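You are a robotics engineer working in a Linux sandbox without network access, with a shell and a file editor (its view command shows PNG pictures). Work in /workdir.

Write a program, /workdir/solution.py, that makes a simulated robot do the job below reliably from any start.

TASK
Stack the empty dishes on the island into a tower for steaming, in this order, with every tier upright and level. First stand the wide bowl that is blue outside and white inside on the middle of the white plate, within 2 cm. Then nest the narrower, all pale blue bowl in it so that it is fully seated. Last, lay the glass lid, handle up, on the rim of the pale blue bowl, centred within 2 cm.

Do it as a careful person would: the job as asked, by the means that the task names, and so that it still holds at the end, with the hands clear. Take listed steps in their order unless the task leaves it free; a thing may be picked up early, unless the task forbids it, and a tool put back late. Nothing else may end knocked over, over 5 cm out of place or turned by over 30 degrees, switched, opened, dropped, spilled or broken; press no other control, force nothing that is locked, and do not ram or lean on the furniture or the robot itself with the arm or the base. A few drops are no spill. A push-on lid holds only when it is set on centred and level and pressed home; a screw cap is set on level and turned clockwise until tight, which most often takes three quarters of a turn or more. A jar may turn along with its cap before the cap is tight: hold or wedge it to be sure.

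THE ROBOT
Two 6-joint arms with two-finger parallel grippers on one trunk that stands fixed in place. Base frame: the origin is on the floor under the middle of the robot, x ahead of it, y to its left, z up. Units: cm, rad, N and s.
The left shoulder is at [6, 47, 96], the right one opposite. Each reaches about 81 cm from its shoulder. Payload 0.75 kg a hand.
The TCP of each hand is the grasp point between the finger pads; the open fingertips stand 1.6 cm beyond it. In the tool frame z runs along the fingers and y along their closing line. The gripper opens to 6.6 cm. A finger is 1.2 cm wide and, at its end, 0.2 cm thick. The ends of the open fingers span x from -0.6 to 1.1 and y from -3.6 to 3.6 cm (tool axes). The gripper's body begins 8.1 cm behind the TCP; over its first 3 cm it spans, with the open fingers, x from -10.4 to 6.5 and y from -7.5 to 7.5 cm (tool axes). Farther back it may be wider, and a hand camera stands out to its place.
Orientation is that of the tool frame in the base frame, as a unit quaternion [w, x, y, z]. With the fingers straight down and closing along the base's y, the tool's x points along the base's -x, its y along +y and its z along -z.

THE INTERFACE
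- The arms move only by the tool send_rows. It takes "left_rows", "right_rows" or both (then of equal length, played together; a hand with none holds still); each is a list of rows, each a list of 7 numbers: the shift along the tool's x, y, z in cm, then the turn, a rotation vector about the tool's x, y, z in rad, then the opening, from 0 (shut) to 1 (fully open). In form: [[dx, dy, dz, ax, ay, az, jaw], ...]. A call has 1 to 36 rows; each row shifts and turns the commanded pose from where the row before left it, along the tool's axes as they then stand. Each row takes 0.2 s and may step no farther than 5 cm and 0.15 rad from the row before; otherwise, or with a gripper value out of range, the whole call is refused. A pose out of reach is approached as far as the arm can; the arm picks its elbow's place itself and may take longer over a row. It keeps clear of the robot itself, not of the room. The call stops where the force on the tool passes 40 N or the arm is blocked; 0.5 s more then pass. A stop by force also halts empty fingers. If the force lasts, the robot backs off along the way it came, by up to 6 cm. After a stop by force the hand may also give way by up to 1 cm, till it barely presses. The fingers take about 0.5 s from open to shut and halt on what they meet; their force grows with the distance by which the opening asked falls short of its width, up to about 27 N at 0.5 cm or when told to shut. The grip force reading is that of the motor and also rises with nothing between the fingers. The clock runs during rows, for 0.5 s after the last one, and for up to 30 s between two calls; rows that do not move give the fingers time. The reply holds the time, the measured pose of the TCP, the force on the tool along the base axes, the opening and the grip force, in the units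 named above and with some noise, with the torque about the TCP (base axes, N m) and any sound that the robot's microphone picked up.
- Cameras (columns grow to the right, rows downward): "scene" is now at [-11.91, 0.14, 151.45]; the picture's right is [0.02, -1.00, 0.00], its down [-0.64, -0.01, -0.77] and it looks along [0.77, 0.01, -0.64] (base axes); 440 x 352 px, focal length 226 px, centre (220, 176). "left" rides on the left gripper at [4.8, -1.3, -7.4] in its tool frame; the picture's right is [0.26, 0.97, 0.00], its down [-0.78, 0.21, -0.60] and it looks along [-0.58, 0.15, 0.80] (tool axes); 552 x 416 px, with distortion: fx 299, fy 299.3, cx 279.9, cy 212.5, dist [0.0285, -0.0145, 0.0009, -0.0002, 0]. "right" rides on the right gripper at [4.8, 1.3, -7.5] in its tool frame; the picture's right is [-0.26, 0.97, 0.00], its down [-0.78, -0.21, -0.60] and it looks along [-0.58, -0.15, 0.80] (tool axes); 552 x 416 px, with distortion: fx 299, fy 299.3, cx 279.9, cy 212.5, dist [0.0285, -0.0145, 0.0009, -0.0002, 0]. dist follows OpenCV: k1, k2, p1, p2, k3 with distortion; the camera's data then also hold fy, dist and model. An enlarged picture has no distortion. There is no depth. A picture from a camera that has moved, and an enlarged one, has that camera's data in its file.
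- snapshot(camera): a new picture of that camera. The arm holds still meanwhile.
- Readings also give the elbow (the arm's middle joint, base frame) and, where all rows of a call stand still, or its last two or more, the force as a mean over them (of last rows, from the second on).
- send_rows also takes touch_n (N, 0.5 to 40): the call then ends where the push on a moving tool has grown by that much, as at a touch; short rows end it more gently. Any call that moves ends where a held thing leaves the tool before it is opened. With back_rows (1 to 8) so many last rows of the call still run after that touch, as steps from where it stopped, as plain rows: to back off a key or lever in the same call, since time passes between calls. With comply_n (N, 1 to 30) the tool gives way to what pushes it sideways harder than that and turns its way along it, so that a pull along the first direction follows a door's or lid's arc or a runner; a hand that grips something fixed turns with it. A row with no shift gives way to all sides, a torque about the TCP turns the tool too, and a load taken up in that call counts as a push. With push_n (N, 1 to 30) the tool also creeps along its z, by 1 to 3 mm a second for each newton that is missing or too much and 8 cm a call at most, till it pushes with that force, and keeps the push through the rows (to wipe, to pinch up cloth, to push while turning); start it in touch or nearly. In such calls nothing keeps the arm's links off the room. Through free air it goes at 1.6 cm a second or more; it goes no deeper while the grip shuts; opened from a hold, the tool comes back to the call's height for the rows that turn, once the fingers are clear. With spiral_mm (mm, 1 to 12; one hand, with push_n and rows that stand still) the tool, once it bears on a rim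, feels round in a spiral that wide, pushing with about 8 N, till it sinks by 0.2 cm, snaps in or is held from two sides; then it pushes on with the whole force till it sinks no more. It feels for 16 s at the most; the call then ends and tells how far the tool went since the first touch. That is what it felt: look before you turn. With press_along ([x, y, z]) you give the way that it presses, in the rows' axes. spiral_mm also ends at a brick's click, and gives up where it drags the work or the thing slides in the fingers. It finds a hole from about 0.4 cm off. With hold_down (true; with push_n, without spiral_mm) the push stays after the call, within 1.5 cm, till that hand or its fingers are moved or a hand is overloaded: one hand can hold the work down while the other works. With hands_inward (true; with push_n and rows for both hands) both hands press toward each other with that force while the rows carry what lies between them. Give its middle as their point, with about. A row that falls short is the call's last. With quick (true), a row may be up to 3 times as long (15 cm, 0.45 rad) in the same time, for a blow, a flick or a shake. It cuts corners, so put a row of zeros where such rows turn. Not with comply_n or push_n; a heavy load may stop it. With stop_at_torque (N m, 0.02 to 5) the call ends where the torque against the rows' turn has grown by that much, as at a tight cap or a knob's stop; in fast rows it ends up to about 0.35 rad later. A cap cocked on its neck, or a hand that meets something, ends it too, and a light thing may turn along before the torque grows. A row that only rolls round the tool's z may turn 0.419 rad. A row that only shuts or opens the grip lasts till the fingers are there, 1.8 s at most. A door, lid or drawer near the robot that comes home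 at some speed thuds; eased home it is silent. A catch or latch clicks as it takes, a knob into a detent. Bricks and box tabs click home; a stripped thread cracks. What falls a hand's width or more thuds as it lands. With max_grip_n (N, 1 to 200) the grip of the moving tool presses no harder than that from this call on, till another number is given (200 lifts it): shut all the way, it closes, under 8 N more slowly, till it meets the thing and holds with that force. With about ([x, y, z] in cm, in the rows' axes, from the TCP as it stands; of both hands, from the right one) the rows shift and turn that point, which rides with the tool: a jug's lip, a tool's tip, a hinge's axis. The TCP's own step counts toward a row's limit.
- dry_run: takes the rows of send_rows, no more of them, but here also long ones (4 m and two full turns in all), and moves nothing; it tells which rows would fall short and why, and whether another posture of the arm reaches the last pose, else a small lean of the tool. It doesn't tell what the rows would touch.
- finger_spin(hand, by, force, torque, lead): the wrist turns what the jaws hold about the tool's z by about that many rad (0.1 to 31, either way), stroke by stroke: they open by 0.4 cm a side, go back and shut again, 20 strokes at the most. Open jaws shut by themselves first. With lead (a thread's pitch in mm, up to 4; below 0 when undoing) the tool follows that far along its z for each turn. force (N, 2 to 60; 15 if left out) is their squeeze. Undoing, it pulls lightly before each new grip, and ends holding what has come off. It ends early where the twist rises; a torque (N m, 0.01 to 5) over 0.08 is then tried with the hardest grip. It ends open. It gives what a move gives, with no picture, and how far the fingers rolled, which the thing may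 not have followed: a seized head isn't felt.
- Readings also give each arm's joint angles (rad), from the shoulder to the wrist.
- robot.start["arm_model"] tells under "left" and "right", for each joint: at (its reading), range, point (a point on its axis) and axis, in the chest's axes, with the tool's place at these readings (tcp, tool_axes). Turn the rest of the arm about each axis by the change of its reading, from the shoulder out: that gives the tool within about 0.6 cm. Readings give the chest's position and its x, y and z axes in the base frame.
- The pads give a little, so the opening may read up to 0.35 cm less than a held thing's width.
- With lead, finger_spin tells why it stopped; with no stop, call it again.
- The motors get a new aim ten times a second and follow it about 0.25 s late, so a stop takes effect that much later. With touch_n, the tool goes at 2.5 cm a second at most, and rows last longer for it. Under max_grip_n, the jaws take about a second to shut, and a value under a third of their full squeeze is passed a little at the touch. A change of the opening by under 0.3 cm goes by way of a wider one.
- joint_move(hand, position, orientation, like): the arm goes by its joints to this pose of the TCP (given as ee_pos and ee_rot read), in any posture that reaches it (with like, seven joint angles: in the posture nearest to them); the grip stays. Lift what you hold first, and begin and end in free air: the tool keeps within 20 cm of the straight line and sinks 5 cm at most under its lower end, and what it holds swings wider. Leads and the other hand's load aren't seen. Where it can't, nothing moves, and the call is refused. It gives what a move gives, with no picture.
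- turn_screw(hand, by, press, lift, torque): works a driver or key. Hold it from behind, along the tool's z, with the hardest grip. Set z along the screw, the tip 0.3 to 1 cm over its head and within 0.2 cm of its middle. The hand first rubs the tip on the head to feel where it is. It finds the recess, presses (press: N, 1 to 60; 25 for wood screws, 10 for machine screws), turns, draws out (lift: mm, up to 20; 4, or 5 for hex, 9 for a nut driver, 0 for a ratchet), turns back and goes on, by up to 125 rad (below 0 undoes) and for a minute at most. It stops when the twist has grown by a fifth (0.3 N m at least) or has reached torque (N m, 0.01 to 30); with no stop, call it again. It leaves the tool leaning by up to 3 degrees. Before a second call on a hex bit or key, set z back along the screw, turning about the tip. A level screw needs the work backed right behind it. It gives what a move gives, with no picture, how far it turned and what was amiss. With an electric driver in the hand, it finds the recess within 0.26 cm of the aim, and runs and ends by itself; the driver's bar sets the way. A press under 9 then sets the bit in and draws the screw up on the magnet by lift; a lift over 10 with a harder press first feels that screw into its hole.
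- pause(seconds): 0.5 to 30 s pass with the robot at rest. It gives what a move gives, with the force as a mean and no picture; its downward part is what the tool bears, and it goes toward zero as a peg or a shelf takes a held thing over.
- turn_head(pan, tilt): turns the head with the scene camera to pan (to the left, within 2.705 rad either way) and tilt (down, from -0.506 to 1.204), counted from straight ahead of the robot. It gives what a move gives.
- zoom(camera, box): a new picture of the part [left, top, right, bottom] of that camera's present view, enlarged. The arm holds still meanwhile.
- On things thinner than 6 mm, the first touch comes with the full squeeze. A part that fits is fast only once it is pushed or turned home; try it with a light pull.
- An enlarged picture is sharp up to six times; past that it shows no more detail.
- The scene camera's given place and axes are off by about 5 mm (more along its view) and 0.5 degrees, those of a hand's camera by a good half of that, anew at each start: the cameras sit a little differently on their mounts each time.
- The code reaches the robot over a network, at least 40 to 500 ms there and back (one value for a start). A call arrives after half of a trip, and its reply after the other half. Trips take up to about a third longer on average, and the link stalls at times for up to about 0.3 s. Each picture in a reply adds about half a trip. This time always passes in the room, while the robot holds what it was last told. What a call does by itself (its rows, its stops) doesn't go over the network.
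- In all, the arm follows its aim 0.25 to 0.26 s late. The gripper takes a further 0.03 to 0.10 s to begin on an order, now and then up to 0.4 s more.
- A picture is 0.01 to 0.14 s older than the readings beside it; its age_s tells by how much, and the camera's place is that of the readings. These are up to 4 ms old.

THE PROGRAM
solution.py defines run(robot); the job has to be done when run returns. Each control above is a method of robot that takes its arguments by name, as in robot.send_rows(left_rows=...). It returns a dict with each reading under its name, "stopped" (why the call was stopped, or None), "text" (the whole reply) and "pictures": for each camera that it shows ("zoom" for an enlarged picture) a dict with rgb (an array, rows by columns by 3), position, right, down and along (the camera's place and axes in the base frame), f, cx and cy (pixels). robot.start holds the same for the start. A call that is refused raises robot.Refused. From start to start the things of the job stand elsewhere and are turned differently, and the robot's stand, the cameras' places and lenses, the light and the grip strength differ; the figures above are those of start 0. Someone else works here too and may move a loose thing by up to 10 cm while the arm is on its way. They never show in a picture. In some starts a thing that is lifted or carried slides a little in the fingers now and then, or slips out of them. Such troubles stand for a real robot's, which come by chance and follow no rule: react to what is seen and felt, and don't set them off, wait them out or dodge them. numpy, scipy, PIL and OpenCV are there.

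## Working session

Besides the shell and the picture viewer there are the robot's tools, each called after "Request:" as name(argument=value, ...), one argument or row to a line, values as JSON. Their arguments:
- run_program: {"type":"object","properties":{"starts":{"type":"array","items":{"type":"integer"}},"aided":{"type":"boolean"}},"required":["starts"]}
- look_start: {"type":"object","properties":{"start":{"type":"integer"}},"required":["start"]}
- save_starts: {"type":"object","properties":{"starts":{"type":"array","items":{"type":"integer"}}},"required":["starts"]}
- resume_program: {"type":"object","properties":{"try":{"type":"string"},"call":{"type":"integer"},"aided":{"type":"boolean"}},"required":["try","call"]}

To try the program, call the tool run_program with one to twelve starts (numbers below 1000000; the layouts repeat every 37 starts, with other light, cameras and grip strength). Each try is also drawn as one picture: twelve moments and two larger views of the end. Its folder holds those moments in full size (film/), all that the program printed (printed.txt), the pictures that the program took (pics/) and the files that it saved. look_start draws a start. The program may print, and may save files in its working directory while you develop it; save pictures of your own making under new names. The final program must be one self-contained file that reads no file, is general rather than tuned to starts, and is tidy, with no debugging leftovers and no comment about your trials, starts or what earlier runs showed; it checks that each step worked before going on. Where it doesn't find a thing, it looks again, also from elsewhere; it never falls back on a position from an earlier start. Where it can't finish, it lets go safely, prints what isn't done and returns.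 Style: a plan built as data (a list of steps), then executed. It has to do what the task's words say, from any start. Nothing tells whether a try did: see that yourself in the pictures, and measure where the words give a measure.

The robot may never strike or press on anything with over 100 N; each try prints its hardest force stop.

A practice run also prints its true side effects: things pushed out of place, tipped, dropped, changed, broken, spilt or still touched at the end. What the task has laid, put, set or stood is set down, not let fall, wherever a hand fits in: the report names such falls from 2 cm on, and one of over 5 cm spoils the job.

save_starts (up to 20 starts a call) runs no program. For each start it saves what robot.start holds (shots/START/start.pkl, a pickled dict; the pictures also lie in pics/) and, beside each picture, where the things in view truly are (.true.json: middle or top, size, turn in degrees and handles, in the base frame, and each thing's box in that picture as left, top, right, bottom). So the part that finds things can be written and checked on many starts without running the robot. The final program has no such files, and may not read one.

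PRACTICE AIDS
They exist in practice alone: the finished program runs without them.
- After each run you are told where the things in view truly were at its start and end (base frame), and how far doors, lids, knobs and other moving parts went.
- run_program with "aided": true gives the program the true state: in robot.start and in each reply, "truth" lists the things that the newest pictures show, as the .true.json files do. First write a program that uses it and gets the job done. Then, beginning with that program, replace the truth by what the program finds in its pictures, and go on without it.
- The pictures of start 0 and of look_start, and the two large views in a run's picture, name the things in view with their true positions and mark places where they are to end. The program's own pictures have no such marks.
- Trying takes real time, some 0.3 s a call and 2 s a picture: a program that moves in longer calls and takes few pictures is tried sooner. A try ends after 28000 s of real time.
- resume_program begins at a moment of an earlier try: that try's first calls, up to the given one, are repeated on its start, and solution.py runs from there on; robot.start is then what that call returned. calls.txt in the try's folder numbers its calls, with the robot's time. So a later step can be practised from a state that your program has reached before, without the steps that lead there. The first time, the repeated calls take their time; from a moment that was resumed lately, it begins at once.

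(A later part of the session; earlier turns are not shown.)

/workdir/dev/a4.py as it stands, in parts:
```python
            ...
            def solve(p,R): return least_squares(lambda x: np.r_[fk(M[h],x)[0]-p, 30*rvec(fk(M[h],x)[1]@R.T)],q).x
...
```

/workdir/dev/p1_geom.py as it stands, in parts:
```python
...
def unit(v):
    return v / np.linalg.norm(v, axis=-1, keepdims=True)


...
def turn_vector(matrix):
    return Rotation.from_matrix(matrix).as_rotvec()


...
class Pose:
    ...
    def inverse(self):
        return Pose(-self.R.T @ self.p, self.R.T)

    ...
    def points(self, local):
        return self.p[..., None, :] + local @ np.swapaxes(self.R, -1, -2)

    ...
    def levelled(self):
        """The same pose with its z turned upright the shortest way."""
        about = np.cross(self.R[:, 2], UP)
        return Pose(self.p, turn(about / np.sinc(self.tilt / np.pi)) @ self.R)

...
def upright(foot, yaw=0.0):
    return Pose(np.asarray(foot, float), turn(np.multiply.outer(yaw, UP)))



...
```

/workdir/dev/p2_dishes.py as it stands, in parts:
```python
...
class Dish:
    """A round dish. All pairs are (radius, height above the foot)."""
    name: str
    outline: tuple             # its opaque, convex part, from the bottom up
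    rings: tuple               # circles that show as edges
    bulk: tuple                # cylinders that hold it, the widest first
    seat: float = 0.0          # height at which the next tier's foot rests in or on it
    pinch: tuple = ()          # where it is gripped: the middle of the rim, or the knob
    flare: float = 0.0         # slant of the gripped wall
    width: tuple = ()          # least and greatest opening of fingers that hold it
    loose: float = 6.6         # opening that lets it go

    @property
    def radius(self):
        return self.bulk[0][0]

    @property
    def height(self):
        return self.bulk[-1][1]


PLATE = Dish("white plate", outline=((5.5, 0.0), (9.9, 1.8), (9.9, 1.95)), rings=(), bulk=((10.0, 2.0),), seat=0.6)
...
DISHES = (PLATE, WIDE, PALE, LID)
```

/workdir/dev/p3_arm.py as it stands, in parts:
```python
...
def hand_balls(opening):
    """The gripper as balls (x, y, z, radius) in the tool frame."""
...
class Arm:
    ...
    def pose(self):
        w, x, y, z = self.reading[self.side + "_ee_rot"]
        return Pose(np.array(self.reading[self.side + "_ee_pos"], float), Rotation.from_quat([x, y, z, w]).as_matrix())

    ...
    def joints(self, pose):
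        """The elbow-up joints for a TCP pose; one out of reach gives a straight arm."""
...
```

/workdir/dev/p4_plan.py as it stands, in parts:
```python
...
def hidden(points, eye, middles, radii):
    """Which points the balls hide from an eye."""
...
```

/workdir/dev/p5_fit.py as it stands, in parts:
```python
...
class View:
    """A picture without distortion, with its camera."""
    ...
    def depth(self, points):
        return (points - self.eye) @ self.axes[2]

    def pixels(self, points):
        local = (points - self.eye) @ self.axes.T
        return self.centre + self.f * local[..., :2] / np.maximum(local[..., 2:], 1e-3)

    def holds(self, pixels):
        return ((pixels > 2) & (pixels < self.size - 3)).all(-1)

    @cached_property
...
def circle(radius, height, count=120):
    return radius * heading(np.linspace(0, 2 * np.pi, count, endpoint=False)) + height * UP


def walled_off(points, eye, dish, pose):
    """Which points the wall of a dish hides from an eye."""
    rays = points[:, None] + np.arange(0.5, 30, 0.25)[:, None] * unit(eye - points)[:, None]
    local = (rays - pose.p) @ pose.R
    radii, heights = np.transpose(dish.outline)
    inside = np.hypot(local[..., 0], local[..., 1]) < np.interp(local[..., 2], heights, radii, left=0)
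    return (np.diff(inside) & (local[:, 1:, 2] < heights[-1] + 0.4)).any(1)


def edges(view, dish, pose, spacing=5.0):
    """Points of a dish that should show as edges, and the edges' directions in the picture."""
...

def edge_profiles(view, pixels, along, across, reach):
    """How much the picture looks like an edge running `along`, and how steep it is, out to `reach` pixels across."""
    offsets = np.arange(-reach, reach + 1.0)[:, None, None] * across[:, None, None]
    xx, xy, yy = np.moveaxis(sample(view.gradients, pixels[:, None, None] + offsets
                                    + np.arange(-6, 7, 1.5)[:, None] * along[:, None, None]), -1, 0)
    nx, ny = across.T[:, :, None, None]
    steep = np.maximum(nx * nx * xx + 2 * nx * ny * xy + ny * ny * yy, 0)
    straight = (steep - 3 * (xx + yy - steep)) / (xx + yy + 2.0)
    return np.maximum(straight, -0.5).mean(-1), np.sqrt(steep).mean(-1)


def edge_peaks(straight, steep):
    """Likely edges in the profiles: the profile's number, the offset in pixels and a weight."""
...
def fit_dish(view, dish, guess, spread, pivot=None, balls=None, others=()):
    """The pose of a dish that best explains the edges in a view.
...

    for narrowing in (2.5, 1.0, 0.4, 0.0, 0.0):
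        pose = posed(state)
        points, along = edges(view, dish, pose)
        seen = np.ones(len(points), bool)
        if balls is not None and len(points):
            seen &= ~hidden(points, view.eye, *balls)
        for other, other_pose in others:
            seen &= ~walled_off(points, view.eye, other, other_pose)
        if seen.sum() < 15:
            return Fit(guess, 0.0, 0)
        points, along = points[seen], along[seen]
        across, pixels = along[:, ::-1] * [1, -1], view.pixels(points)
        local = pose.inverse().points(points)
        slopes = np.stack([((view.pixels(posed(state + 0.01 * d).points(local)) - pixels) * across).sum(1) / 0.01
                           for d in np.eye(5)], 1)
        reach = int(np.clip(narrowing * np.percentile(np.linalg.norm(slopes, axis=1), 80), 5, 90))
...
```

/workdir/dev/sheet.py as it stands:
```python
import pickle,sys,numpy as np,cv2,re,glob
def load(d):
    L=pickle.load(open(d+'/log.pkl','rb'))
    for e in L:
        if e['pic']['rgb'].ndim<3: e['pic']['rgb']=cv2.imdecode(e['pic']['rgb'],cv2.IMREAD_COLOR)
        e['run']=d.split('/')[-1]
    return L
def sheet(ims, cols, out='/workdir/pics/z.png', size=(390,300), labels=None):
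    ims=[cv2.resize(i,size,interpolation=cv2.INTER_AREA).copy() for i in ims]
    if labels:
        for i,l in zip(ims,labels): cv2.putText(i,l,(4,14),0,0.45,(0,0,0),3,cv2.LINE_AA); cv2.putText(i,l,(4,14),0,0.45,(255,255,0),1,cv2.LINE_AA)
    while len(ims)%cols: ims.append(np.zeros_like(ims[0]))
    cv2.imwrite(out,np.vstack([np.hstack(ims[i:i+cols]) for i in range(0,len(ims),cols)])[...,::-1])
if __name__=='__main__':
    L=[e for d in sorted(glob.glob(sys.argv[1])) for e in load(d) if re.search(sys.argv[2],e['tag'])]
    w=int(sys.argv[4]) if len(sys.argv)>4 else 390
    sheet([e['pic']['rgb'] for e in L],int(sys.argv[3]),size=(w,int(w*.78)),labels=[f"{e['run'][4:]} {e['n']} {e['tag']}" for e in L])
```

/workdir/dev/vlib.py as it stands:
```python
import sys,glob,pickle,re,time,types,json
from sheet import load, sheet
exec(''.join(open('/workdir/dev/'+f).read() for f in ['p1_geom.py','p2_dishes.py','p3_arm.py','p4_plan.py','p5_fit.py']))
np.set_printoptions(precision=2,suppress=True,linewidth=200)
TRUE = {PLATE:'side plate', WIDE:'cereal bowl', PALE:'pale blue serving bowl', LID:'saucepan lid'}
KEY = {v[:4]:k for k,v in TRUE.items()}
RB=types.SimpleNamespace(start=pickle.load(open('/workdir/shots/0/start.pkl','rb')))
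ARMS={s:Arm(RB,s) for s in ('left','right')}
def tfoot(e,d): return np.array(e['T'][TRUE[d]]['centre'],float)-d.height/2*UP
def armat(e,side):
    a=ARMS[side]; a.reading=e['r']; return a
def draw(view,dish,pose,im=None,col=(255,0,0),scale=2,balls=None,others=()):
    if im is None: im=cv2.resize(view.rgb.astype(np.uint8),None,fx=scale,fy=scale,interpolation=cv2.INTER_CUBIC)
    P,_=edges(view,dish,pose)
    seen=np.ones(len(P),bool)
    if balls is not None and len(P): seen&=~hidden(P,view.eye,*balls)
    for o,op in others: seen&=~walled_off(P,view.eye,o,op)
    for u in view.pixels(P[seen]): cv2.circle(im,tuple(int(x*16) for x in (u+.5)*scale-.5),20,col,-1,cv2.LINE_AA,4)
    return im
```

Request:
run_program(
  starts=[1,0,3,5,6,7],
  aided=true,
)

```text
start 1: the program ran to its end; ended at 125 s after 87 calls; force stops 0; side effects: none; picture: runs/015_start1/film.png
truly, at the start (base frame, cm): cereal bowl middle [47.4, -14.6, 94.8], turned -172.0 degrees; side plate middle [66.9, 10.3, 92.4], turned 4.0 degrees; pale blue serving bowl middle [53.0, 28.6, 95.6], turned -90.0 degrees; spare bowl top [47.4, -14.6, 92.2], turned -172.0 degrees; saucepan lid middle [69.0, -11.4, 94.3], turned -90.0 degrees; vent key middle [43.1, -25.2, 92.0], slid to -0.0 (shut 0.0, open 0.2)
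truly, at the end (base frame, cm): cereal bowl middle [47.4, -14.6, 94.8], turned -172.0 degrees; side plate middle [66.9, 10.3, 92.4], turned 4.0 degrees; pale blue serving bowl middle [53.0, 28.6, 95.6], turned -90.0 degrees; spare bowl top [47.4, -14.6, 92.2], turned -172.0 degrees; saucepan lid middle [69.0, -11.4, 94.3], turned -90.0 degrees; skillet middle [53.3, -52.4, 100.5], turned 100.0 degrees; near burner grate middle [56.8, -52.1, 94.1], turned -90.0 degrees
truly, parts that move: vent key slides from 0 (shut) to 2 (open) mm: -0 at the start, -0 to -0 on the way, -0 at the end; island utensil drawer slides from 0 (shut) to 360 (open) mm: 0 at the start, 0 to 0 on the way, 0 at the end; island spoon drawer slides from 0 (shut) to 360 (open) mm: 0 at the start, 0 to 0 on the way, 0 at the end; downdraft vent slides from 0 (shut) to 200 (open) mm: -0 at the start, -0 to -0 on the way, -0 at the end

start 0: the program ran to its end; ended at 95 s after 72 calls; force stops 0; side effects: none; picture: runs/015_start0/film.png
truly, at the start (base frame, cm): cereal bowl middle [49.1, -24.3, 94.8], turned -117.0 degrees; side plate middle [65.5, 5.0, 92.4], turned -83.0 degrees; pale blue serving bowl middle [58.0, 23.3, 95.6], turned -90.0 degrees; spare bowl top [49.1, -24.3, 92.2], turned -117.0 degrees; saucepan lid middle [73.1, -17.1, 94.3], turned -179.0 degrees
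truly, at the end (base frame, cm): cereal bowl middle [49.1, -24.3, 94.8], turned -117.0 degrees; side plate middle [65.5, 5.0, 92.4], turned -83.0 degrees; pale blue serving bowl middle [58.0, 23.3, 95.6], turned -90.0 degrees; spare bowl top [49.1, -24.3, 92.2], turned -117.0 degrees; saucepan lid middle [73.1, -17.1, 94.3], turned -179.0 degrees; vent key middle [48.1, -40.2, 92.0], slid to -0.0 (shut 0.0, open 0.2); skillet middle [58.3, -67.4, 100.5], turned 100.0 degrees; near burner grate middle [61.8, -67.1, 94.1], turned -90.0 degrees
truly, parts that move: vent key slides from 0 (shut) to 2 (open) mm: -0 at the start, -0 to -0 on the way, -0 at the end; island utensil drawer slides from 0 (shut) to 360 (open) mm: 0 at the start, 0 to 0 on the way, 0 at the end; island spoon drawer slides from 0 (shut) to 360 (open) mm: 0 at the start, 0 to 0 on the way, 0 at the end; downdraft vent slides from 0 (shut) to 200 (open) mm: -0 at the start, -0 to -0 on the way, -0 at the end

start 3: the program ran to its end; ended at 167 s after 107 calls; force stops 0; side effects: none; picture: runs/015_start3/film.png
truly, at the start (base frame, cm): cereal bowl middle [36.6, -15.8, 94.8], turned -179.0 degrees; side plate middle [46.2, 15.0, 92.4], turned -90.0 degrees; pale blue serving bowl middle [39.2, 35.0, 95.6], turned -90.0 degrees; spare bowl top [36.6, -15.8, 92.2], turned -179.0 degrees; saucepan lid middle [64.0, -8.8, 94.3], turned 76.0 degrees; vent key middle [33.1, -35.2, 92.0], slid to -0.0 (shut 0.0, open 0.2); skillet middle [43.3, -62.4, 100.5], turned 100.0 degrees; near burner grate middle [46.8, -62.1, 94.1], turned -90.0 degrees
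truly, at the end (base frame, cm): cereal bowl middle [36.6, -15.8, 94.8], turned -179.0 degrees; side plate middle [46.2, 15.0, 92.4], turned -90.0 degrees; pale blue serving bowl middle [39.2, 35.0, 95.6], turned -90.0 degrees; spare bowl top [36.6, -15.8, 92.2], turned -179.0 degrees; saucepan lid middle [64.0, -8.8, 94.3], turned 76.0 degrees; skillet middle [43.3, -62.4, 100.5], turned 100.0 degrees; near burner grate middle [46.8, -62.1, 94.1], turned -90.0 degrees
truly, parts that move: vent key slides from 0 (shut) to 2 (open) mm: -0 at the start, -0 to -0 on the way, -0 at the end; island utensil drawer slides from 0 (shut) to 360 (open) mm: 0 at the start, 0 to 0 on the way, 0 at the end; island spoon drawer slides from 0 (shut) to 360 (open) mm: 0 at the start, 0 to 0 on the way, 0 at the end; downdraft vent slides from 0 (shut) to 200 (open) mm: -0 at the start, -0 to -0 on the way, -0 at the end

start 5: the program ran to its end; ended at 162 s after 107 calls; force stops 0; side effects: none; picture: runs/015_start5/film.png
truly, at the start (base frame, cm): cereal bowl middle [34.1, -19.2, 94.8], turned -90.0 degrees; side plate middle [43.9, 10.0, 92.4], turned -90.0 degrees; pale blue serving bowl middle [36.9, 30.0, 95.6], turned -90.0 degrees; spare bowl top [34.1, -19.2, 92.2], turned -90.0 degrees; saucepan lid middle [58.9, -17.0, 94.3], turned 88.0 degrees; vent key middle [33.1, -40.2, 92.0], slid to -0.0 (shut 0.0, open 0.2); near burner grate middle [46.8, -67.1, 94.1], turned -90.0 degrees; skillet middle [43.3, -67.4, 100.5], turned 100.0 degrees
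truly, at the end (base frame, cm): cereal bowl middle [34.8, -24.8, 94.8], turned -89.0 degrees; side plate middle [43.9, 10.0, 92.4], turned -90.0 degrees; pale blue serving bowl middle [36.9, 30.0, 95.6], turned -90.0 degrees; spare bowl top [34.8, -24.8, 92.2], turned -89.0 degrees; saucepan lid middle [58.9, -17.0, 94.3], turned 88.0 degrees; skillet middle [43.3, -67.4, 100.5], turned 100.0 degrees; near burner grate middle [46.8, -67.1, 94.1], turned -90.0 degrees
truly, parts that move: vent key slides from 0 (shut) to 2 (open) mm: -0 at the start, -0 to -0 on the way, -0 at the end; island utensil drawer slides from 0 (shut) to 360 (open) mm: 0 at the start, 0 to 0 on the way, 0 at the end; island spoon drawer slides from 0 (shut) to 360 (open) mm: 0 at the start, 0 to 0 on the way, 0 at the end; downdraft vent slides from 0 (shut) to 200 (open) mm: -0 at the start, -0 to -0 on the way, -0 at the end

start 6: the program ran to its end; ended at 117 s after 84 calls; force stops 0; side effects: none; picture: runs/015_start6/film.png
truly, at the start (base frame, cm): cereal bowl middle [35.4, -34.5, 94.8], turned -3.0 degrees; side plate middle [54.8, -6.7, 92.4], turned 89.0 degrees; pale blue serving bowl middle [43.0, 11.2, 95.6], turned -90.0 degrees; spare bowl top [35.4, -34.5, 92.2], turned -3.0 degrees; saucepan lid middle [63.9, -32.2, 94.3], turned 19.0 degrees; vent key middle [33.1, -45.2, 92.0], slid to -0.0 (shut 0.0, open 0.2)
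truly, at the end (base frame, cm): cereal bowl middle [35.4, -34.5, 94.8], turned -3.0 degrees; side plate middle [54.8, -6.7, 92.4], turned 89.0 degrees; pale blue serving bowl middle [43.0, 11.2, 95.6], turned -90.0 degrees; spare bowl top [35.4, -34.5, 92.2], turned -3.0 degrees; saucepan lid middle [63.9, -32.2, 94.3], turned 19.0 degrees; near burner grate middle [46.8, -72.1, 94.1], turned -90.0 degrees; skillet middle [43.3, -72.4, 100.5], turned 100.0 degrees
truly, parts that move: vent key slides from 0 (shut) to 2 (open) mm: -0 at the start, -0 to -0 on the way, -0 at the end; island utensil drawer slides from 0 (shut) to 360 (open) mm: 0 at the start, 0 to 0 on the way, 0 at the end; island spoon drawer slides from 0 (shut) to 360 (open) mm: 0 at the start, 0 to 0 on the way, 0 at the end; downdraft vent slides from 0 (shut) to 200 (open) mm: -0 at the start, -0 to -0 on the way, -0 at the end

start 7: the program ran to its end; ended at 146 s after 111 calls; force stops 0; side effects: none; picture: runs/015_start7/film.png
truly, at the start (base frame, cm): cereal bowl middle [32.2, -19.4, 94.8], turned -80.0 degrees; side plate middle [43.2, 5.0, 92.4], turned -90.0 degrees; pale blue serving bowl middle [36.2, 25.0, 95.6], turned -90.0 degrees; spare bowl top [32.2, -19.4, 92.2], turned -80.0 degrees; saucepan lid middle [60.8, -18.1, 94.3], turned 107.0 degrees; vent key middle [33.1, -45.2, 92.0], slid to -0.0 (shut 0.0, open 0.2)
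truly, at the end (base frame, cm): cereal bowl middle [32.2, -19.4, 94.8], turned -80.0 degrees; side plate middle [43.2, 5.0, 92.4], turned -90.0 degrees; pale blue serving bowl middle [36.2, 25.0, 95.6], turned -90.0 degrees; spare bowl top [32.2, -19.4, 92.2], turned -80.0 degrees; saucepan lid middle [60.8, -18.1, 94.3], turned 107.0 degrees; near burner grate middle [46.8, -72.1, 94.1], turned -90.0 degrees; skillet middle [43.3, -72.4, 100.5], turned 100.0 degrees; wooden spoon middle [65.2, 62.0, 92.2], turned -5.0 degrees; serving spoon middle [65.2, 55.0, 92.5], turned -10.0 degrees
truly, parts that move: vent key slides from 0 (shut) to 2 (open) mm: -0 at the start, -0 to -0 on the way, -0 at the end; island utensil drawer slides from 0 (shut) to 360 (open) mm: 0 at the start, 0 to 0 on the way, 0 at the end; island spoon drawer slides from 0 (shut) to 360 (open) mm: 0 at the start, 0 to 0 on the way, 0 at the end; downdraft vent slides from 0 (shut) to 200 (open) mm: -0 at the start, -0 to -0 on the way, -0 at the end
```

```bash
cd /workdir/dev; cat > v3.py <<'E'
from vlib import *
def finger_balls(a):
    hb=hand_balls(a.width)[6:]; hb=hb[hb[:,2]>-8]; return (a.pose.points(hb[:,:3]),hb[:,3])
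if __name__=='__main__':
  ims=[];lab=[]
  for run in sys.argv[1:]:
    for e in load('../runs/'+run):
      m=re.match('look_(....)_([a-z]+)_(.*)',e['tag'])
      if not m: continue
      d=KEY[m.group(1)]; v=View(e['pic']); a=armat(e,m.group(2)); B=finger_balls(a)
      g=upright(tfoot(e,d)); oth=[(k,upright(tfoot(e,k))) for k in DISHES if k is not d]
      f=fit_dish(v,d,g,[.7,.7,.7,.06,.06],a.pose.p,B,oth)
      dR=f.pose.levelled().R@f.pose.R.T
      tcp=g.p-dR@(f.pose.p-a.pose.p)
      print(run[4:],e['tag'].ljust(26),'dTCP',tcp-a.pose.p,'rot',np.degrees(turn_vector(dR))[:2],round(f.support,2),f.count,a.joints(a.pose))
      ims.append(draw(v,d,f.pose,balls=B)); lab.append(f"{e['tag']}")
  sheet(ims[:20],5,size=(368,277),labels=lab[:20])
E
python3 v3.py 015_start1 015_start3
```

```text
start1 look_pale_left_0_0_24      dTCP [-0.15 -0.04  0.88] rot [ 2.2 -0.3] 0.83 246 [-0.41  1.   -0.72  0.    1.85 -0.03]
start1 look_pale_left_25_0_24     dTCP [-0.09 -0.47 -0.15] rot [ 3.12 -3.28] 0.79 183 [-0.42  1.53 -1.6   0.02  1.05 -0.05]
start1 look_pale_left_45_0_24     dTCP [-0.11 -1.65  0.32] rot [ 5.58 -1.81] 0.81 161 [-0.43  1.76 -2.1   0.1   0.44 -0.14]
start1 look_pale_left_25_70_24    dTCP [ 0.11 -0.1   0.13] rot [ 3.27 -0.5 ] 0.75 207 [-0.24  1.45 -1.48 -0.07  1.11  1.38]
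start1 look_pale_left_25_-70_24   dTCP [-0.24 -1.18  1.01] rot [ 3.25 -1.34] 0.78 209 [-0.53  1.37 -1.36  0.07  1.15 -1.39]
start1 look_pale_left_25_0_34     dTCP [-0.1  -0.33 -0.15] rot [ 2.72 -3.34] 0.73 128 [-0.47  1.76 -1.6   0.05  1.3  -0.11]
start1 look_cere_left_45_0_24     dTCP [-1.34 -1.26 -0.07] rot [ 3.6  -5.13] 0.94 172 [-1.01  0.97 -1.17  0.04  0.58 -0.05]
start1 look_cere_left_25_0_34     dTCP [-0.64 -0.92  0.51] rot [ 3.33 -3.65] 0.97 171 [-1.03  0.87 -0.52  0.02  1.49 -0.04]
start1 look_side_left_25_0_24     dTCP [-0.5  -0.97 -0.22] rot [ 4.61 -3.63] 0.98 132 [-0.57  0.77 -0.63  0.01  1.27 -0.03]
start1 look_side_left_25_70_24    dTCP [-0.25 -0.5  -0.04] rot [ 4.13 -3.06] 0.95 138 [-0.46  0.58 -0.27 -0.03  1.45  1.3 ]
start1 look_side_left_25_0_34     dTCP [-0.55 -1.24 -0.22] rot [ 4.19 -3.69] 0.99 100 [-0.6   1.07 -0.9   0.02  1.3  -0.05]
start1 look_cere_right_0_0_24     dTCP [ 0.03 -0.58 -0.22] rot [-0.32 -0.56] 0.88 284 [ 0.7   0.9  -0.59  0.    1.87  0.03]
start1 look_cere_right_25_0_24    dTCP [ 0.36 -0.06 -0.3 ] rot [-1.77  0.61] 0.88 228 [ 0.71  1.45 -1.54 -0.01  1.04  0.06]
start1 look_cere_right_45_0_24    dTCP [ 0.21  0.22 -0.35] rot [-2.08  0.58] 0.9 180 [ 0.73  1.67 -2.05 -0.11  0.41  0.14]
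start1 look_cere_right_25_70_24   dTCP [ 0.47 -0.25 -0.35] rot [-1.15  0.21] 0.93 290 [ 0.8   1.3  -1.29 -0.06  1.14  1.37]
start1 look_cere_right_25_-70_24  dTCP [ 0.18  0.07 -0.3 ] rot [-2.39  0.23] 0.91 267 [ 0.54  1.39 -1.45  0.05  1.09 -1.36]
start1 look_cere_right_25_0_34    dTCP [ 0.37 -0.28 -0.07] rot [-1.82  0.66] 0.96 171 [ 0.77  1.69 -1.57 -0.05  1.26  0.11]
start1 look_sauc_right_25_0_24    dTCP [ 0.48  0.06 -1.14] rot [-1.22 -1.34] 0.74 258 [ 0.54  0.61 -0.28 -0.02  1.46  0.03]
start1 look_sauc_right_25_0_34    dTCP [ 0.6   0.18 -0.02] rot [-2.54  2.08] 0.7 183 [ 0.57  0.98 -0.71 -0.02  1.41  0.05]
start3 look_pale_left_0_0_24      dTCP [-0.02  0.31  0.43] rot [ 1.01 -2.31] 0.81 254 [-0.39  1.55 -1.44 -0.    1.68 -0.04]
start3 look_pale_left_25_0_24     dTCP [-0.22 -0.11  0.24] rot [ 2.94 -4.17] 0.74 177 [-0.43  2.05 -2.01  0.03  1.17 -0.07]
start3 look_pale_left_45_0_24     dTCP [ 0.04 -0.6   1.09] rot [ 3.91 -2.53] 0.84 165 [-0.55  2.39 -2.42  0.21  0.77 -0.29]
start3 look_pale_left_25_70_24    dTCP [0.24 0.41 0.46] rot [ 2.39 -0.16] 0.76 201 [-0.1   1.96 -1.92 -0.12  1.17  1.5 ]
start3 look_pale_left_25_-70_24   dTCP [ 0.04 -0.32  0.72] rot [ 1.11 -2.83] 0.71 217 [-0.6   1.87 -1.83  0.12  1.19 -1.5 ]
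start3 look_pale_left_25_0_34     dTCP [0.01 0.07 0.03] rot [ 1.8  -4.44] 0.73 128 [-0.64  2.24 -1.88  0.12  1.52 -0.27]
start3 look_cere_left_25_0_24     dTCP [-0.74 -0.62  0.15] rot [ 2.16 -4.14] 0.95 233 [-1.15  0.79 -0.6   0.01  1.33 -0.03]
start3 look_cere_left_45_0_24     dTCP [-1.5  -1.1   0.05] rot [ 1.83 -4.06] 0.94 171 [-1.15  1.12 -1.4   0.06  0.51 -0.08]
start3 look_cere_left_25_70_24    dTCP [-0.24 -0.66  0.23] rot [ 2.14 -3.8 ] 0.88 286 [-1.03  0.62 -0.27 -0.03  1.5   1.3 ]
start3 look_cere_left_25_0_34     dTCP [-0.9  -0.83  0.7 ] rot [ 2.54 -4.23] 0.96 170 [-1.18  1.1  -0.86  0.02  1.36 -0.06]
start3 look_side_left_0_0_24      dTCP [-0.14 -0.22 -0.01] rot [ 1.62 -2.89] 0.97 124 [-0.7   0.99 -0.84  0.01  1.73 -0.03]
start3 look_side_left_25_0_24     dTCP [-0.51 -0.76  0.03] rot [ 2.33 -3.78] 0.98 134 [-0.72  1.48 -1.66  0.02  0.95 -0.06]
start3 look_side_left_25_70_24    dTCP [-0.38 -0.41  0.09] rot [ 2.41 -3.57] 0.94 141 [-0.55  1.41 -1.55 -0.07  0.99  1.38]
start3 look_side_left_25_-70_24   dTCP [-0.5  -1.04  0.19] rot [ 2.08 -3.39] 0.94 144 [-0.82  1.34 -1.43  0.07  1.05 -1.39]
start3 look_side_left_25_0_34     dTCP [-0.43 -0.63  0.11] rot [ 2.15 -3.87] 1.0 101 [-0.77  1.74 -1.69  0.05  1.19 -0.1 ]
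start3 look_cere_right_0_0_24     dTCP [-0.07 -0.64  0.32] rot [ 0.24 -3.39] 0.82 288 [ 0.83  1.27 -1.14  0.01  1.7   0.03]
start3 look_cere_right_25_0_24    dTCP [ 0.36 -0.83  0.36] rot [ 0.69 -0.44] 0.89 227 [ 0.84  1.74 -1.82 -0.02  1.05  0.05]
start3 look_cere_right_45_0_24    dTCP [-0.06 -0.76  0.12] rot [1.68 0.44] 0.89 170 [ 0.87  2.   -2.28 -0.13  0.5   0.16]
start3 look_cere_right_25_70_24   dTCP [-0.   -0.42  0.55] rot [ 0.31 -0.08] 0.89 284 [ 0.97  1.58 -1.61 -0.08  1.11  1.42]
start3 look_cere_right_25_-70_24  dTCP [ 0.81 -0.51  0.38] rot [ 0.45 -0.22] 0.96 267 [ 0.64  1.66 -1.72  0.07  1.08 -1.4 ]
start3 look_cere_right_25_0_34    dTCP [ 0.72 -1.36  0.5 ] rot [ 0.77 -0.79] 0.93 169 [ 0.94  1.98 -1.77 -0.06  1.34  0.15]
start3 look_sauc_right_25_0_24    dTCP [ 0.44 -0.66  0.03] rot [0.41 0.15] 0.67 257 [ 0.61  0.8  -0.64 -0.01  1.3   0.03]
start3 look_sauc_right_25_-70_24  dTCP [ 0.91 -0.19  0.31] rot [-0.3   0.66] 0.76 258 [ 0.51  0.67 -0.35  0.03  1.44 -1.3 ]
start3 look_sauc_right_25_0_34    dTCP [ 1.47 -0.62  0.02] rot [-0.47  0.33] 0.8 186 [ 0.64  1.11 -0.9  -0.02  1.34  0.06]
```

View /workdir/pics/z.png

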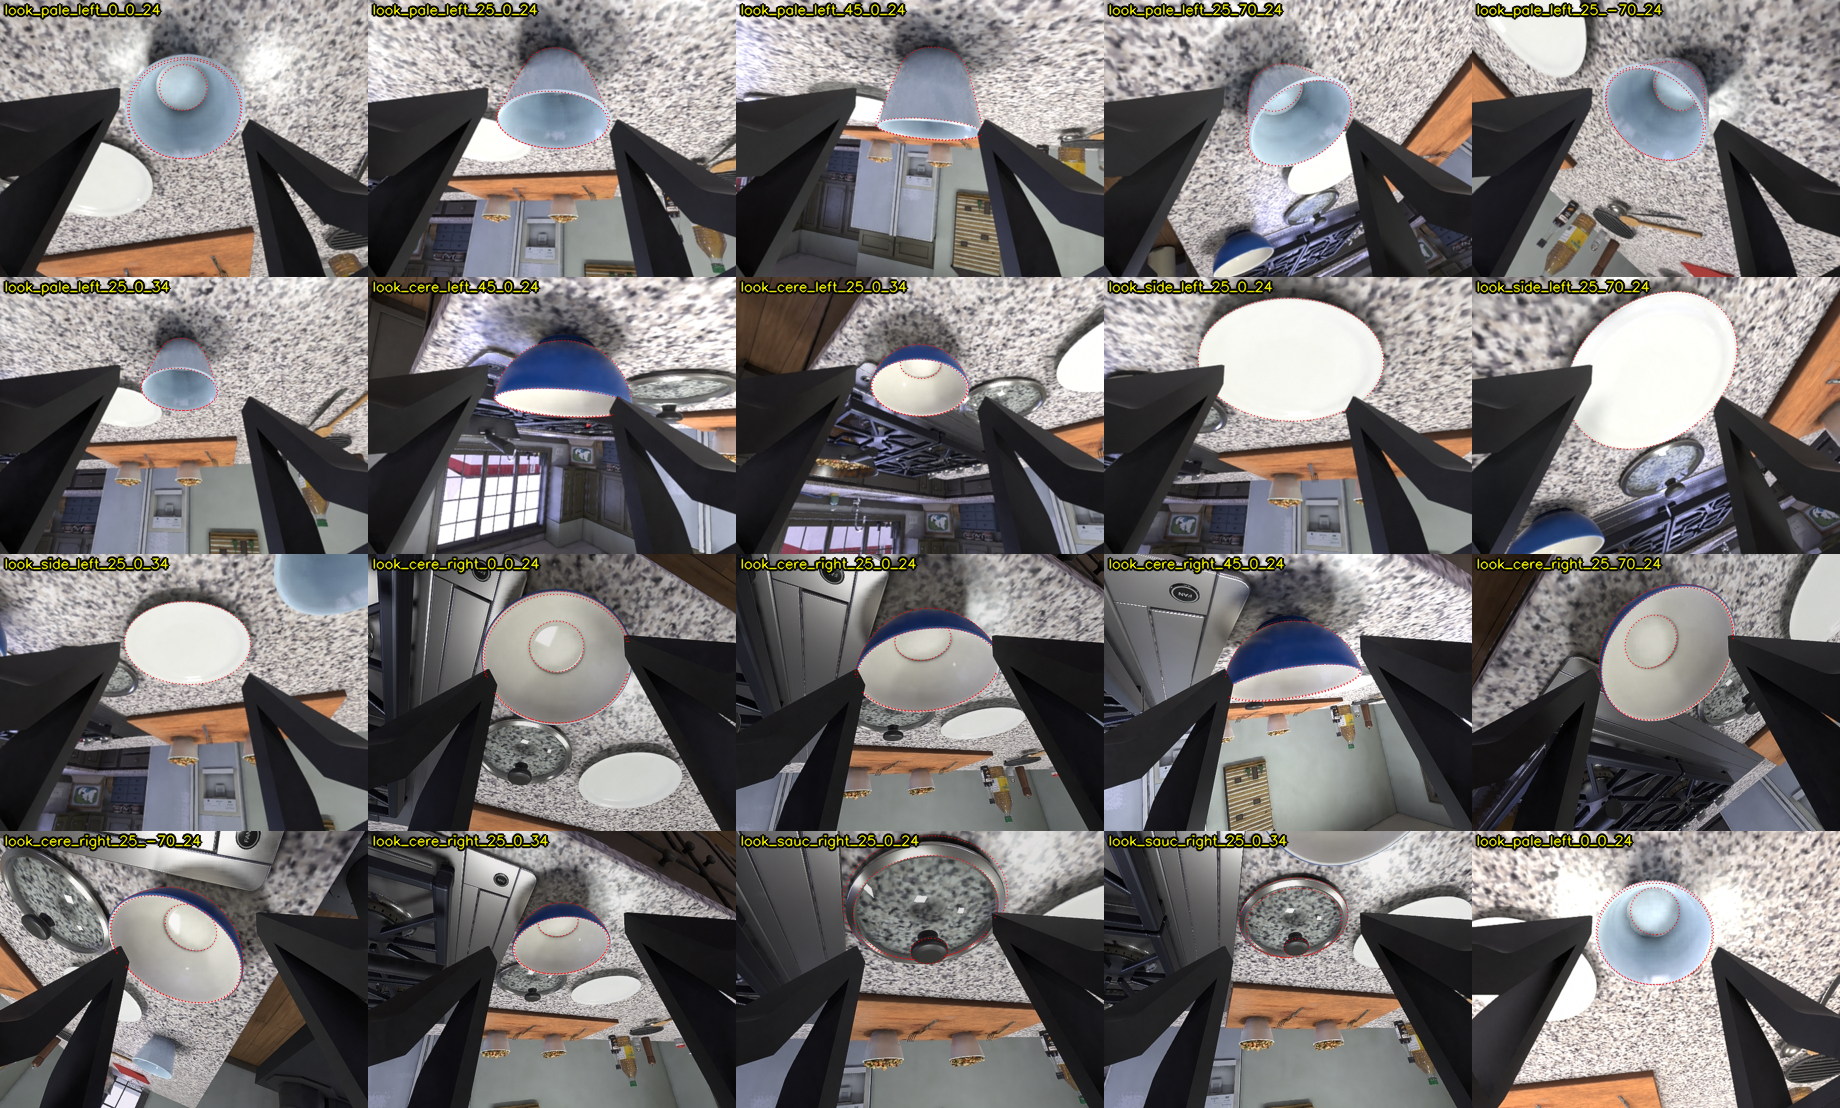

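```bash
cd /workdir/dev; cat > v4.py <<'E'
from vlib import *
ims=[];lab=[]
def crop(v,d,g,m=1.12):
    P=v.pixels(g.points(np.vstack([circle(r,h) for r,h in d.bulk]+[circle(d.radius*.6,0)]))); c=(P.min(0)+P.max(0))/2; h=max((P.max(0)-P.min(0))/[1,.78])/2*m
    s=300/h; M=np.array([[s,0,300-s*c[0]],[0,s,234-s*c[1]]]); return cv2.warpAffine(v.rgb,M,(600,468),flags=cv2.INTER_CUBIC).clip(0,255).astype(np.uint8),M
if __name__=='__main__':
 for run,pat in (('015_start6','look_sauc_right_(25_0_24|45_0_24|0_0_24)|rest_sauc'),('015_start7','look_sauc_right_(45_0_24|25_70_24)|rest_pale'),('015_start1','look_pale_left_(0_0_24|25_0_24|45_0_24)')):
  for e in load('../runs/'+run):
    if not re.match(pat,e['tag']): continue
    d=KEY[e['tag'][5:9]]; v=View(e['pic']); g=upright(tfoot(e,d))
    f=fit_dish(v,d,g,[.7,.7,.7,.06,.06],g.p)
    im,M=crop(v,d,f.pose)
    for u in v.pixels(edges(v,d,f.pose,8)[0]): cv2.circle(im,tuple(int(x*16) for x in M@[*u,1]),18,(255,0,0),-1,cv2.LINE_AA,4)
    ims.append(im); lab.append(e['tag'])
 sheet(ims[:9],3,size=(600,468),labels=lab[:9])
E
python3 v4.py
```

```text
(no output)
```

View /workdir/pics/z.png

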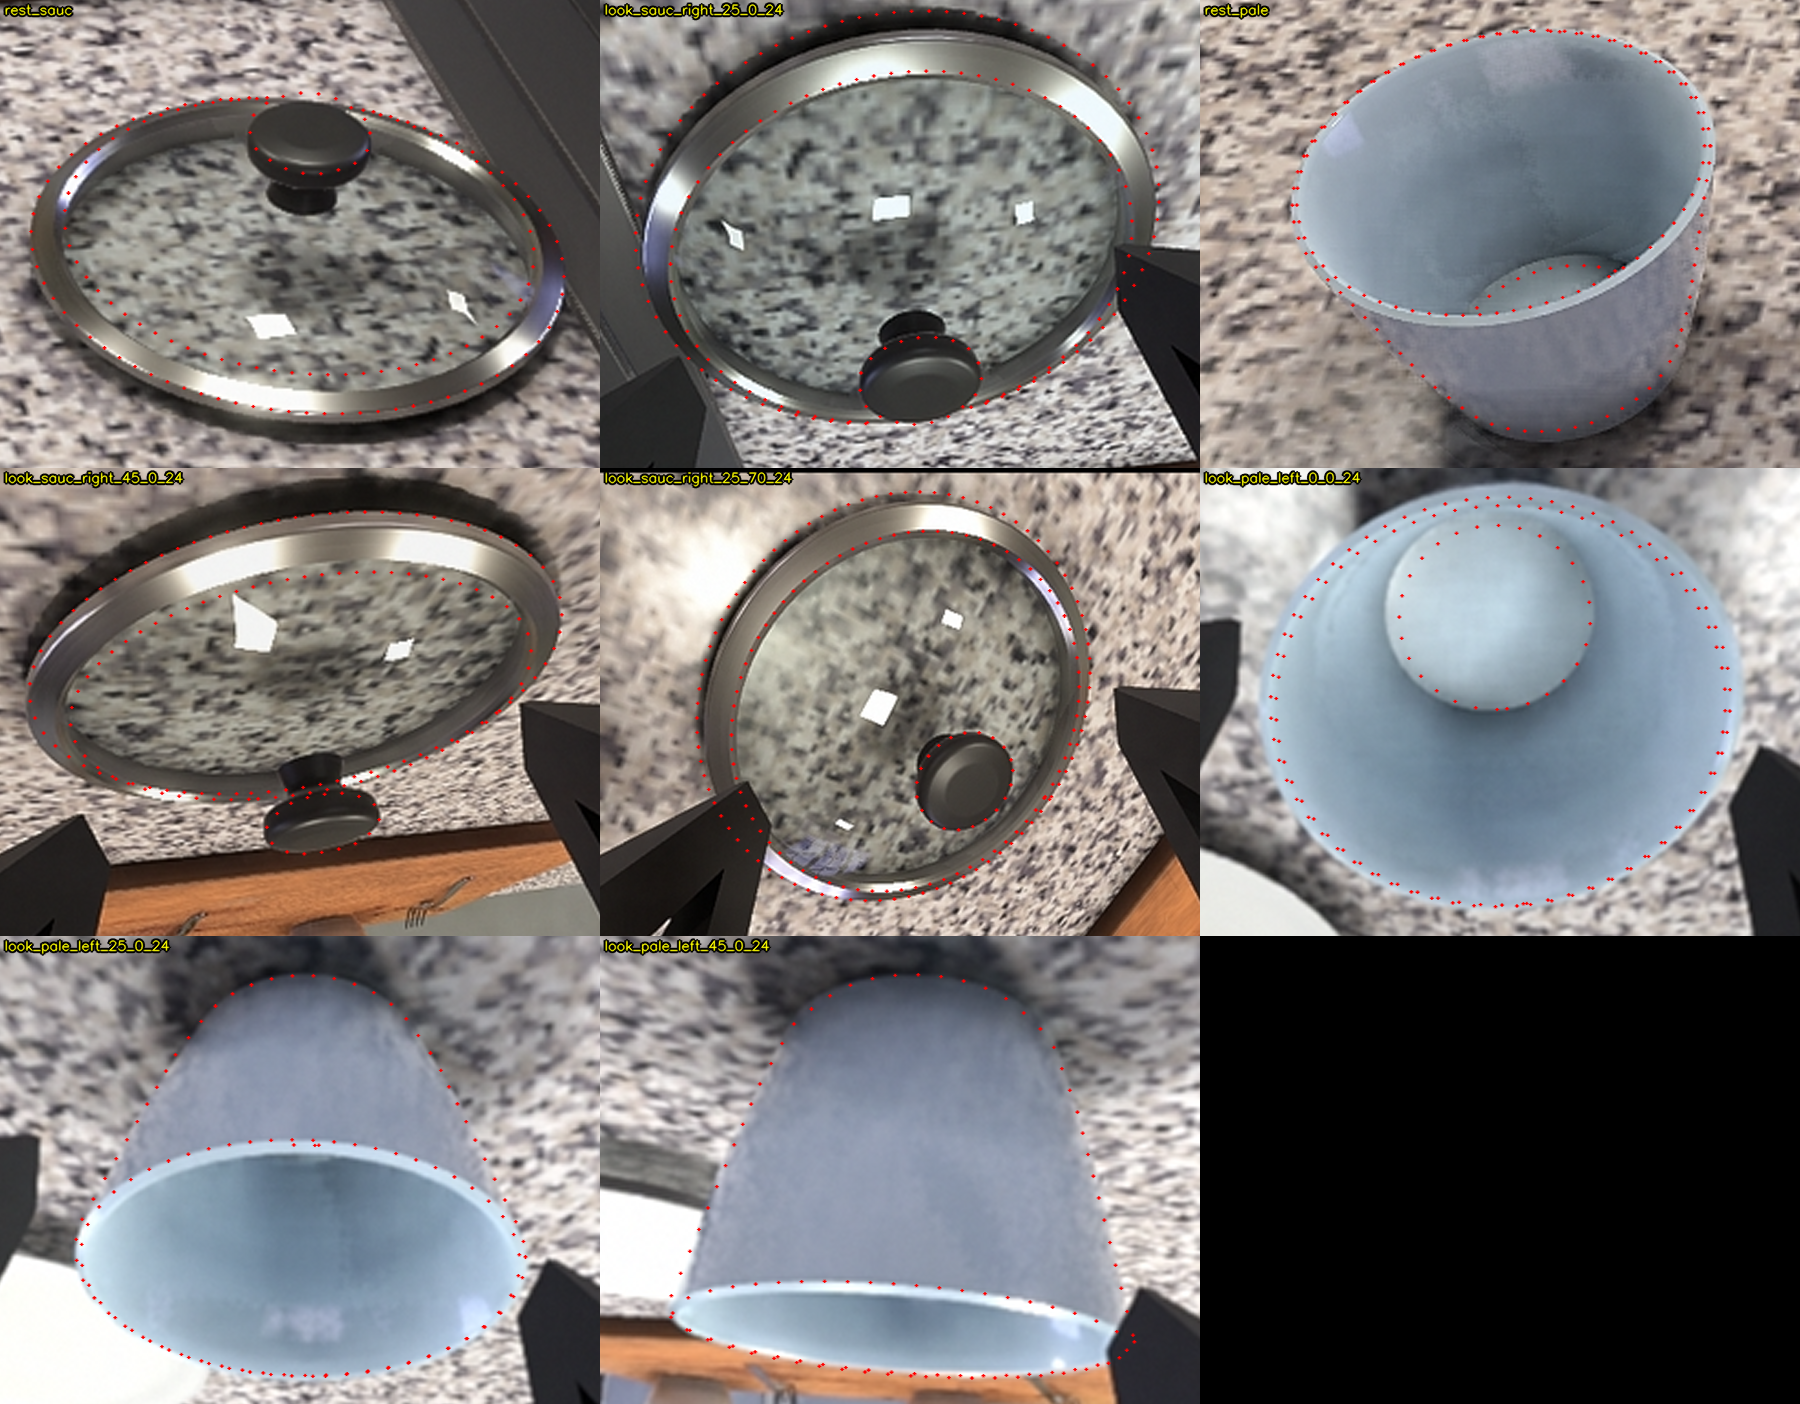

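```bash
cd /workdir/dev; python3 - <<'E'
s=open('p5_fit.py').read()
a=s.index('def walled_off'); b=s.index('def edge_profiles')
s=s[:a]+'''def walled_off(points, eye, shells, pose):
    """Which points the shells of a dish at a pose hide from an eye."""
    rays = points[:, None] + np.arange(0.4, 30, 0.2)[:, None] * unit(eye - points)[:, None]
    local = (rays - pose.p) @ pose.R
    radius, height = np.hypot(local[..., 0], local[..., 1]), local[..., 2]
    walled = np.zeros(len(points), bool)
    for shell in shells:
        radii, heights = np.transpose(shell)
        inside = radius < np.interp(height, heights, radii, left=0)
        walled |= (np.diff(inside) & (height[:, 1:] < heights[-1] + 0.1)).any(1)
    return walled


def edges(view, dish, pose, spacing=5.0):
    """Points of a dish that should show as edges, and the edges' directions in the picture."""
    loops = [(pose.points(circle(*ring)), [shell for shell in dish.shells if shell[-1][1] > ring[1] + 0.3])
             for ring in dish.rings]
    for number, shell in enumerate(dish.shells):
        body = pose.points(np.vstack([circle(*level) for level in shell]))
        hull = cv2.convexHull(view.pixels(body).astype(np.float32), returnPoints=False)[:, 0]
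        loops.append((body[hull], dish.shells[number + 1:]))
    points, directions = [], []
    for loop, covers in loops:
        loop = np.vstack([loop, loop[:1]])
        pixels = np.clip(view.pixels(loop), -view.size, 2 * view.size)
        run = np.r_[0, np.linalg.norm(np.diff(pixels, axis=0), axis=1).cumsum()]
        at = np.arange(0, run[-1], spacing)[:, None] + [-2, 0, 2]
        spots = np.stack([np.interp(at, run, axis, period=run[-1] or 1) for axis in loop.T], -1)
        spots = spots[view.holds(spots[:, 1]) & ~walled_off(spots[:, 1], view.eye, covers, pose)]
        points.append(spots[:, 1])
        directions.append(unit(view.pixels(spots[:, 2]) - view.pixels(spots[:, 0])))
    return np.vstack(points), np.vstack(directions)


'''+s[b:]
s=s.replace('''    def holds(self, pixels):
        return ((pixels > 2) & (pixels < self.size - 3)).all(-1)
''','''    def holds(self, points):
        pixels = self.pixels(points)
        return ((pixels > 2) & (pixels < self.size - 3)).all(-1) & (self.depth(points) > 1.5)
''')
s=s.replace("walled_off(points, view.eye, other, other_pose)","walled_off(points, view.eye, other.shells, other_pose)")
open('p5_fit.py','w').write(s)
s=open('vlib.py').read()
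s=s.replace("walled_off(P,view.eye,o,op)","walled_off(P,view.eye,o.shells,op)")
open('vlib.py','w').write(s)
s=open('p2_dishes.py').read()
s=s.replace("    outline: tuple             # its opaque, convex part, from the bottom up","    shells: tuple              # outlines of its opaque, convex parts, each from the bottom up")
a=s.index('PLATE = ')
s=s[:a]+'''PLATE = Dish("white plate", shells=(((5.5, 0.0), (9.95, 1.8), (9.95, 1.95)),), rings=(), bulk=((10.0, 2.0),), seat=0.6)
WIDE = Dish("wide blue and white bowl",
            shells=(((3.6, 0.7), (5.0, 1.6), (6.0, 2.7), (6.75, 4.0), (7.2, 5.3), (7.47, 6.65)),),
            rings=((7.25, 6.78), (3.4, 0.9)), bulk=((7.5, 6.8),), seat=0.8,
            pinch=(7.5, 6.8), flare=0.35, width=(0.35, 2.0), loose=3.2)
PALE = Dish("pale blue bowl",
            shells=(((3.1, 0.0), (3.7, 0.7), (4.3, 2.3), (5.0, 5.0), (5.9, 8.2)),),
            rings=((5.9, 8.2), (5.6, 8.25), (3.3, 0.8)), bulk=((6.0, 8.3),), seat=8.35,
            pinch=(5.75, 8.3), flare=0.26, width=(0.2, 1.5), loose=2.0)
LID = Dish("glass lid",
           shells=(((8.0, 0.0), (9.0, 0.85), (9.0, 1.1), (8.0, 1.7)), ((1.15, 3.4), (0.95, 4.4)),
                   ((1.5, 4.5), (1.98, 4.9), (1.98, 5.35), (1.5, 5.8))),
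           rings=((8.0, 1.7), (7.9, 0.0)), bulk=((9.0, 1.7), (6.0, 3.0), (2.0, 5.8)),
           pinch=(0.0, 5.1), width=(1.5, 4.6))
DISHES = (PLATE, WIDE, PALE, LID)
'''
open('p2_dishes.py','w').write(s)
E
cat > cal.py <<'E'
from vlib import *
from v3 import finger_balls
import dataclasses
key=sys.argv[1]; d0=KEY[key]
E=[e for r in sorted(glob.glob('../runs/015*'))+sys.argv[2:] for e in load(r) if re.match('(look|rest)_'+key,e['tag'])]
V=[View(e['pic']) for e in E]
x0=np.array([p for s in d0.shells for p in s]+list(d0.rings)); x=x0.copy()
def mk(x):
    it=iter([tuple(np.round(p,3).tolist()) for p in x]); return dataclasses.replace(d0,shells=tuple(tuple(next(it) for _ in s) for s in d0.shells),rings=tuple(next(it) for _ in d0.rings))
segs=[];k=0
for s in d0.shells:
    segs+=[(k+i,k+i+1) for i in range(len(s)-1)]; k+=len(s)
segs+=[(k+i,k+i) for i in range(len(d0.rings))]
sig=np.full(x.shape,.25)
n0=len(d0.shells[0])
if key=='side': sig[1:,:]=[[.1,.1],[.005,.005]]
if key=='cere': sig[n0-1]=[.005,.1]; sig[n0]=[.25,.01]; sig[:n0-1,1]=.02
if key=='pale': sig[n0-1]=[.005,.01]; sig[:n0-1,1]=.02; sig[0,1]=.1
if key=='sauc': sig[1:3,0]=.005; sig[k-1,1]=.01; sig[0,1]=.05; sig[-1,1]=.03
poses=[None]*len(E)
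for it in range(6):
    d=mk(x); H=np.diag(1/sig.ravel()**2)*20; g=((x0-x)/sig**2).ravel()*20; sup=[];rms=[]
    for i,(e,v) in enumerate(zip(E,V)):
        m=re.match('look_...._([a-z]+)',e['tag']); B=finger_balls(armat(e,m.group(1))) if m else None
        oth=[(o,upright(tfoot(e,o))) for o in DISHES if o is not d0]; g0=upright(tfoot(e,d0))
        f=fit_dish(v,d,g0,[.7,.7,.7,.06,.06] if m else [.8,.8,.8,.01,.01],v.eye+unit(g0.p-v.eye)*8 if m else g0.p,B,oth); sup.append(f.support)
        P,al=edges(v,d,f.pose,3); ok=np.ones(len(P),bool)
        if B: ok&=~hidden(P,v.eye,*B)
        for o,op in oth: ok&=~walled_off(P,v.eye,o.shells,op)
        P,al=P[ok],al[ok]; ac=al[:,::-1]*[1,-1]; px=v.pixels(P)
        row,off,w=edge_peaks(*edge_profiles(v,px,al,ac,5))
        w=w*np.exp(-.5*(off/(2.0 if it<3 else 1.2))**2); rms.append(np.sqrt((w*off**2).sum()/w.sum()))
        L=f.pose.inverse().points(P); rz=np.c_[np.hypot(L[:,0],L[:,1]),L[:,2]]
        def sl(D): return ((v.pixels(P+1e-3*D)-px)*ac).sum(1)/1e-3
        Jp=np.stack([sl(a) for a in np.eye(3)]+[sl(np.cross(a,P-f.pose.p)) for a in np.eye(3)[:2]],1)
        Jr=sl(unit(L*[1,1,0])@f.pose.R.T); Jz=sl(f.pose.R[:,2])
        D=[];Tt=[]
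        for a,b in segs:
            u=x[b]-x[a]; t=np.clip((rz-x[a])@u/max(u@u,1e-9),0,1); D.append(np.linalg.norm(rz-x[a]-t[:,None]*u,axis=1)); Tt.append(t)
        D=np.array(D); D[-len(d0.rings) or len(D):]+=1e-4*(np.arange(len(P))%2*2-1); j=D.argmin(0); t=np.array(Tt)[j,np.arange(len(P))]; J=np.zeros((len(P),)+x.shape); S=np.array(segs)[j]
        for c,wt in ((0,1-t),(1,t)): J[np.arange(len(P)),S[:,c]]+=wt[:,None]*np.c_[Jr,Jz]
        J=J.reshape(len(P),-1)[row]; Jp=Jp[row]
        A=(Jp*w[:,None]).T@Jp+np.diag([1,1,1,100,100] if m else [1,1,1,2e5,2e5]); Bm=(Jp*w[:,None]).T@J
        H+=(J*w[:,None]).T@J-Bm.T@np.linalg.solve(A,Bm); g+=(J*w[:,None]).T@off-Bm.T@np.linalg.solve(A,(Jp*w[:,None]).T@off)
    x=x+1.3*np.linalg.solve(H,g).reshape(x.shape)
    print(it,len(E),'support %.3f min %.2f rms %.2f'%(np.mean(sup),min(sup),np.mean(rms)))
d=mk(np.round(x,2)); print(d.shells,d.rings)
E
(python3 cal.py sauc; python3 cal.py side) & (python3 cal.py pale > /tmp/a; python3 cal.py cere >> /tmp/a); wait; cat /tmp/a
```

```text
0 25 support 0.719 min 0.57 rms 1.39
1 25 support 0.759 min 0.59 rms 1.38
2 25 support 0.816 min 0.65 rms 1.34
3 25 support 0.833 min 0.66 rms 0.75
4 25 support 0.837 min 0.71 rms 0.74
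5 25 support 0.837 min 0.72 rms 0.74
(((8.05, -0.0), (9.0, 0.79), (9.0, 0.95), (7.93, 1.56)), ((1.16, 3.18), (0.85, 4.3)), ((1.58, 4.47), (1.94, 4.85), (2.01, 5.46), (1.69, 5.8))) ((8.21, 1.4), (8.11, 0.01))
0 28 support 0.950 min 0.80 rms 0.67
1 28 support 0.951 min 0.80 rms 0.66
2 28 support 0.951 min 0.81 rms 0.66
3 28 support 0.950 min 0.80 rms 0.32
4 28 support 0.951 min 0.80 rms 0.32
5 28 support 0.951 min 0.80 rms 0.32
(((5.5, -0.0), (9.99, 1.81), (9.95, 1.95)),) ()
0 41 support 0.834 min 0.73 rms 1.21
1 41 support 0.852 min 0.75 rms 1.16
2 41 support 0.855 min 0.73 rms 1.17
3 41 support 0.855 min 0.72 rms 0.71
4 41 support 0.857 min 0.74 rms 0.66
5 41 support 0.859 min 0.74 rms 0.65
(((3.45, 0.07), (3.76, 0.7), (4.36, 2.3), (5.17, 5.0), (5.9, 8.2)),) ((5.92, 8.19), (5.69, 8.35), (3.38, 0.91))
0 55 support 0.920 min 0.82 rms 1.14
1 55 support 0.945 min 0.84 rms 1.09
2 55 support 0.951 min 0.85 rms 1.07
3 55 support 0.945 min 0.56 rms 0.67
4 55 support 0.953 min 0.87 rms 0.66
5 55 support 0.954 min 0.88 rms 0.66
(((3.86, 0.7), (5.06, 1.6), (6.07, 2.7), (6.89, 4.0), (7.32, 5.29), (7.47, 6.77)),) ((7.46, 6.78), (3.51, 0.85))
```

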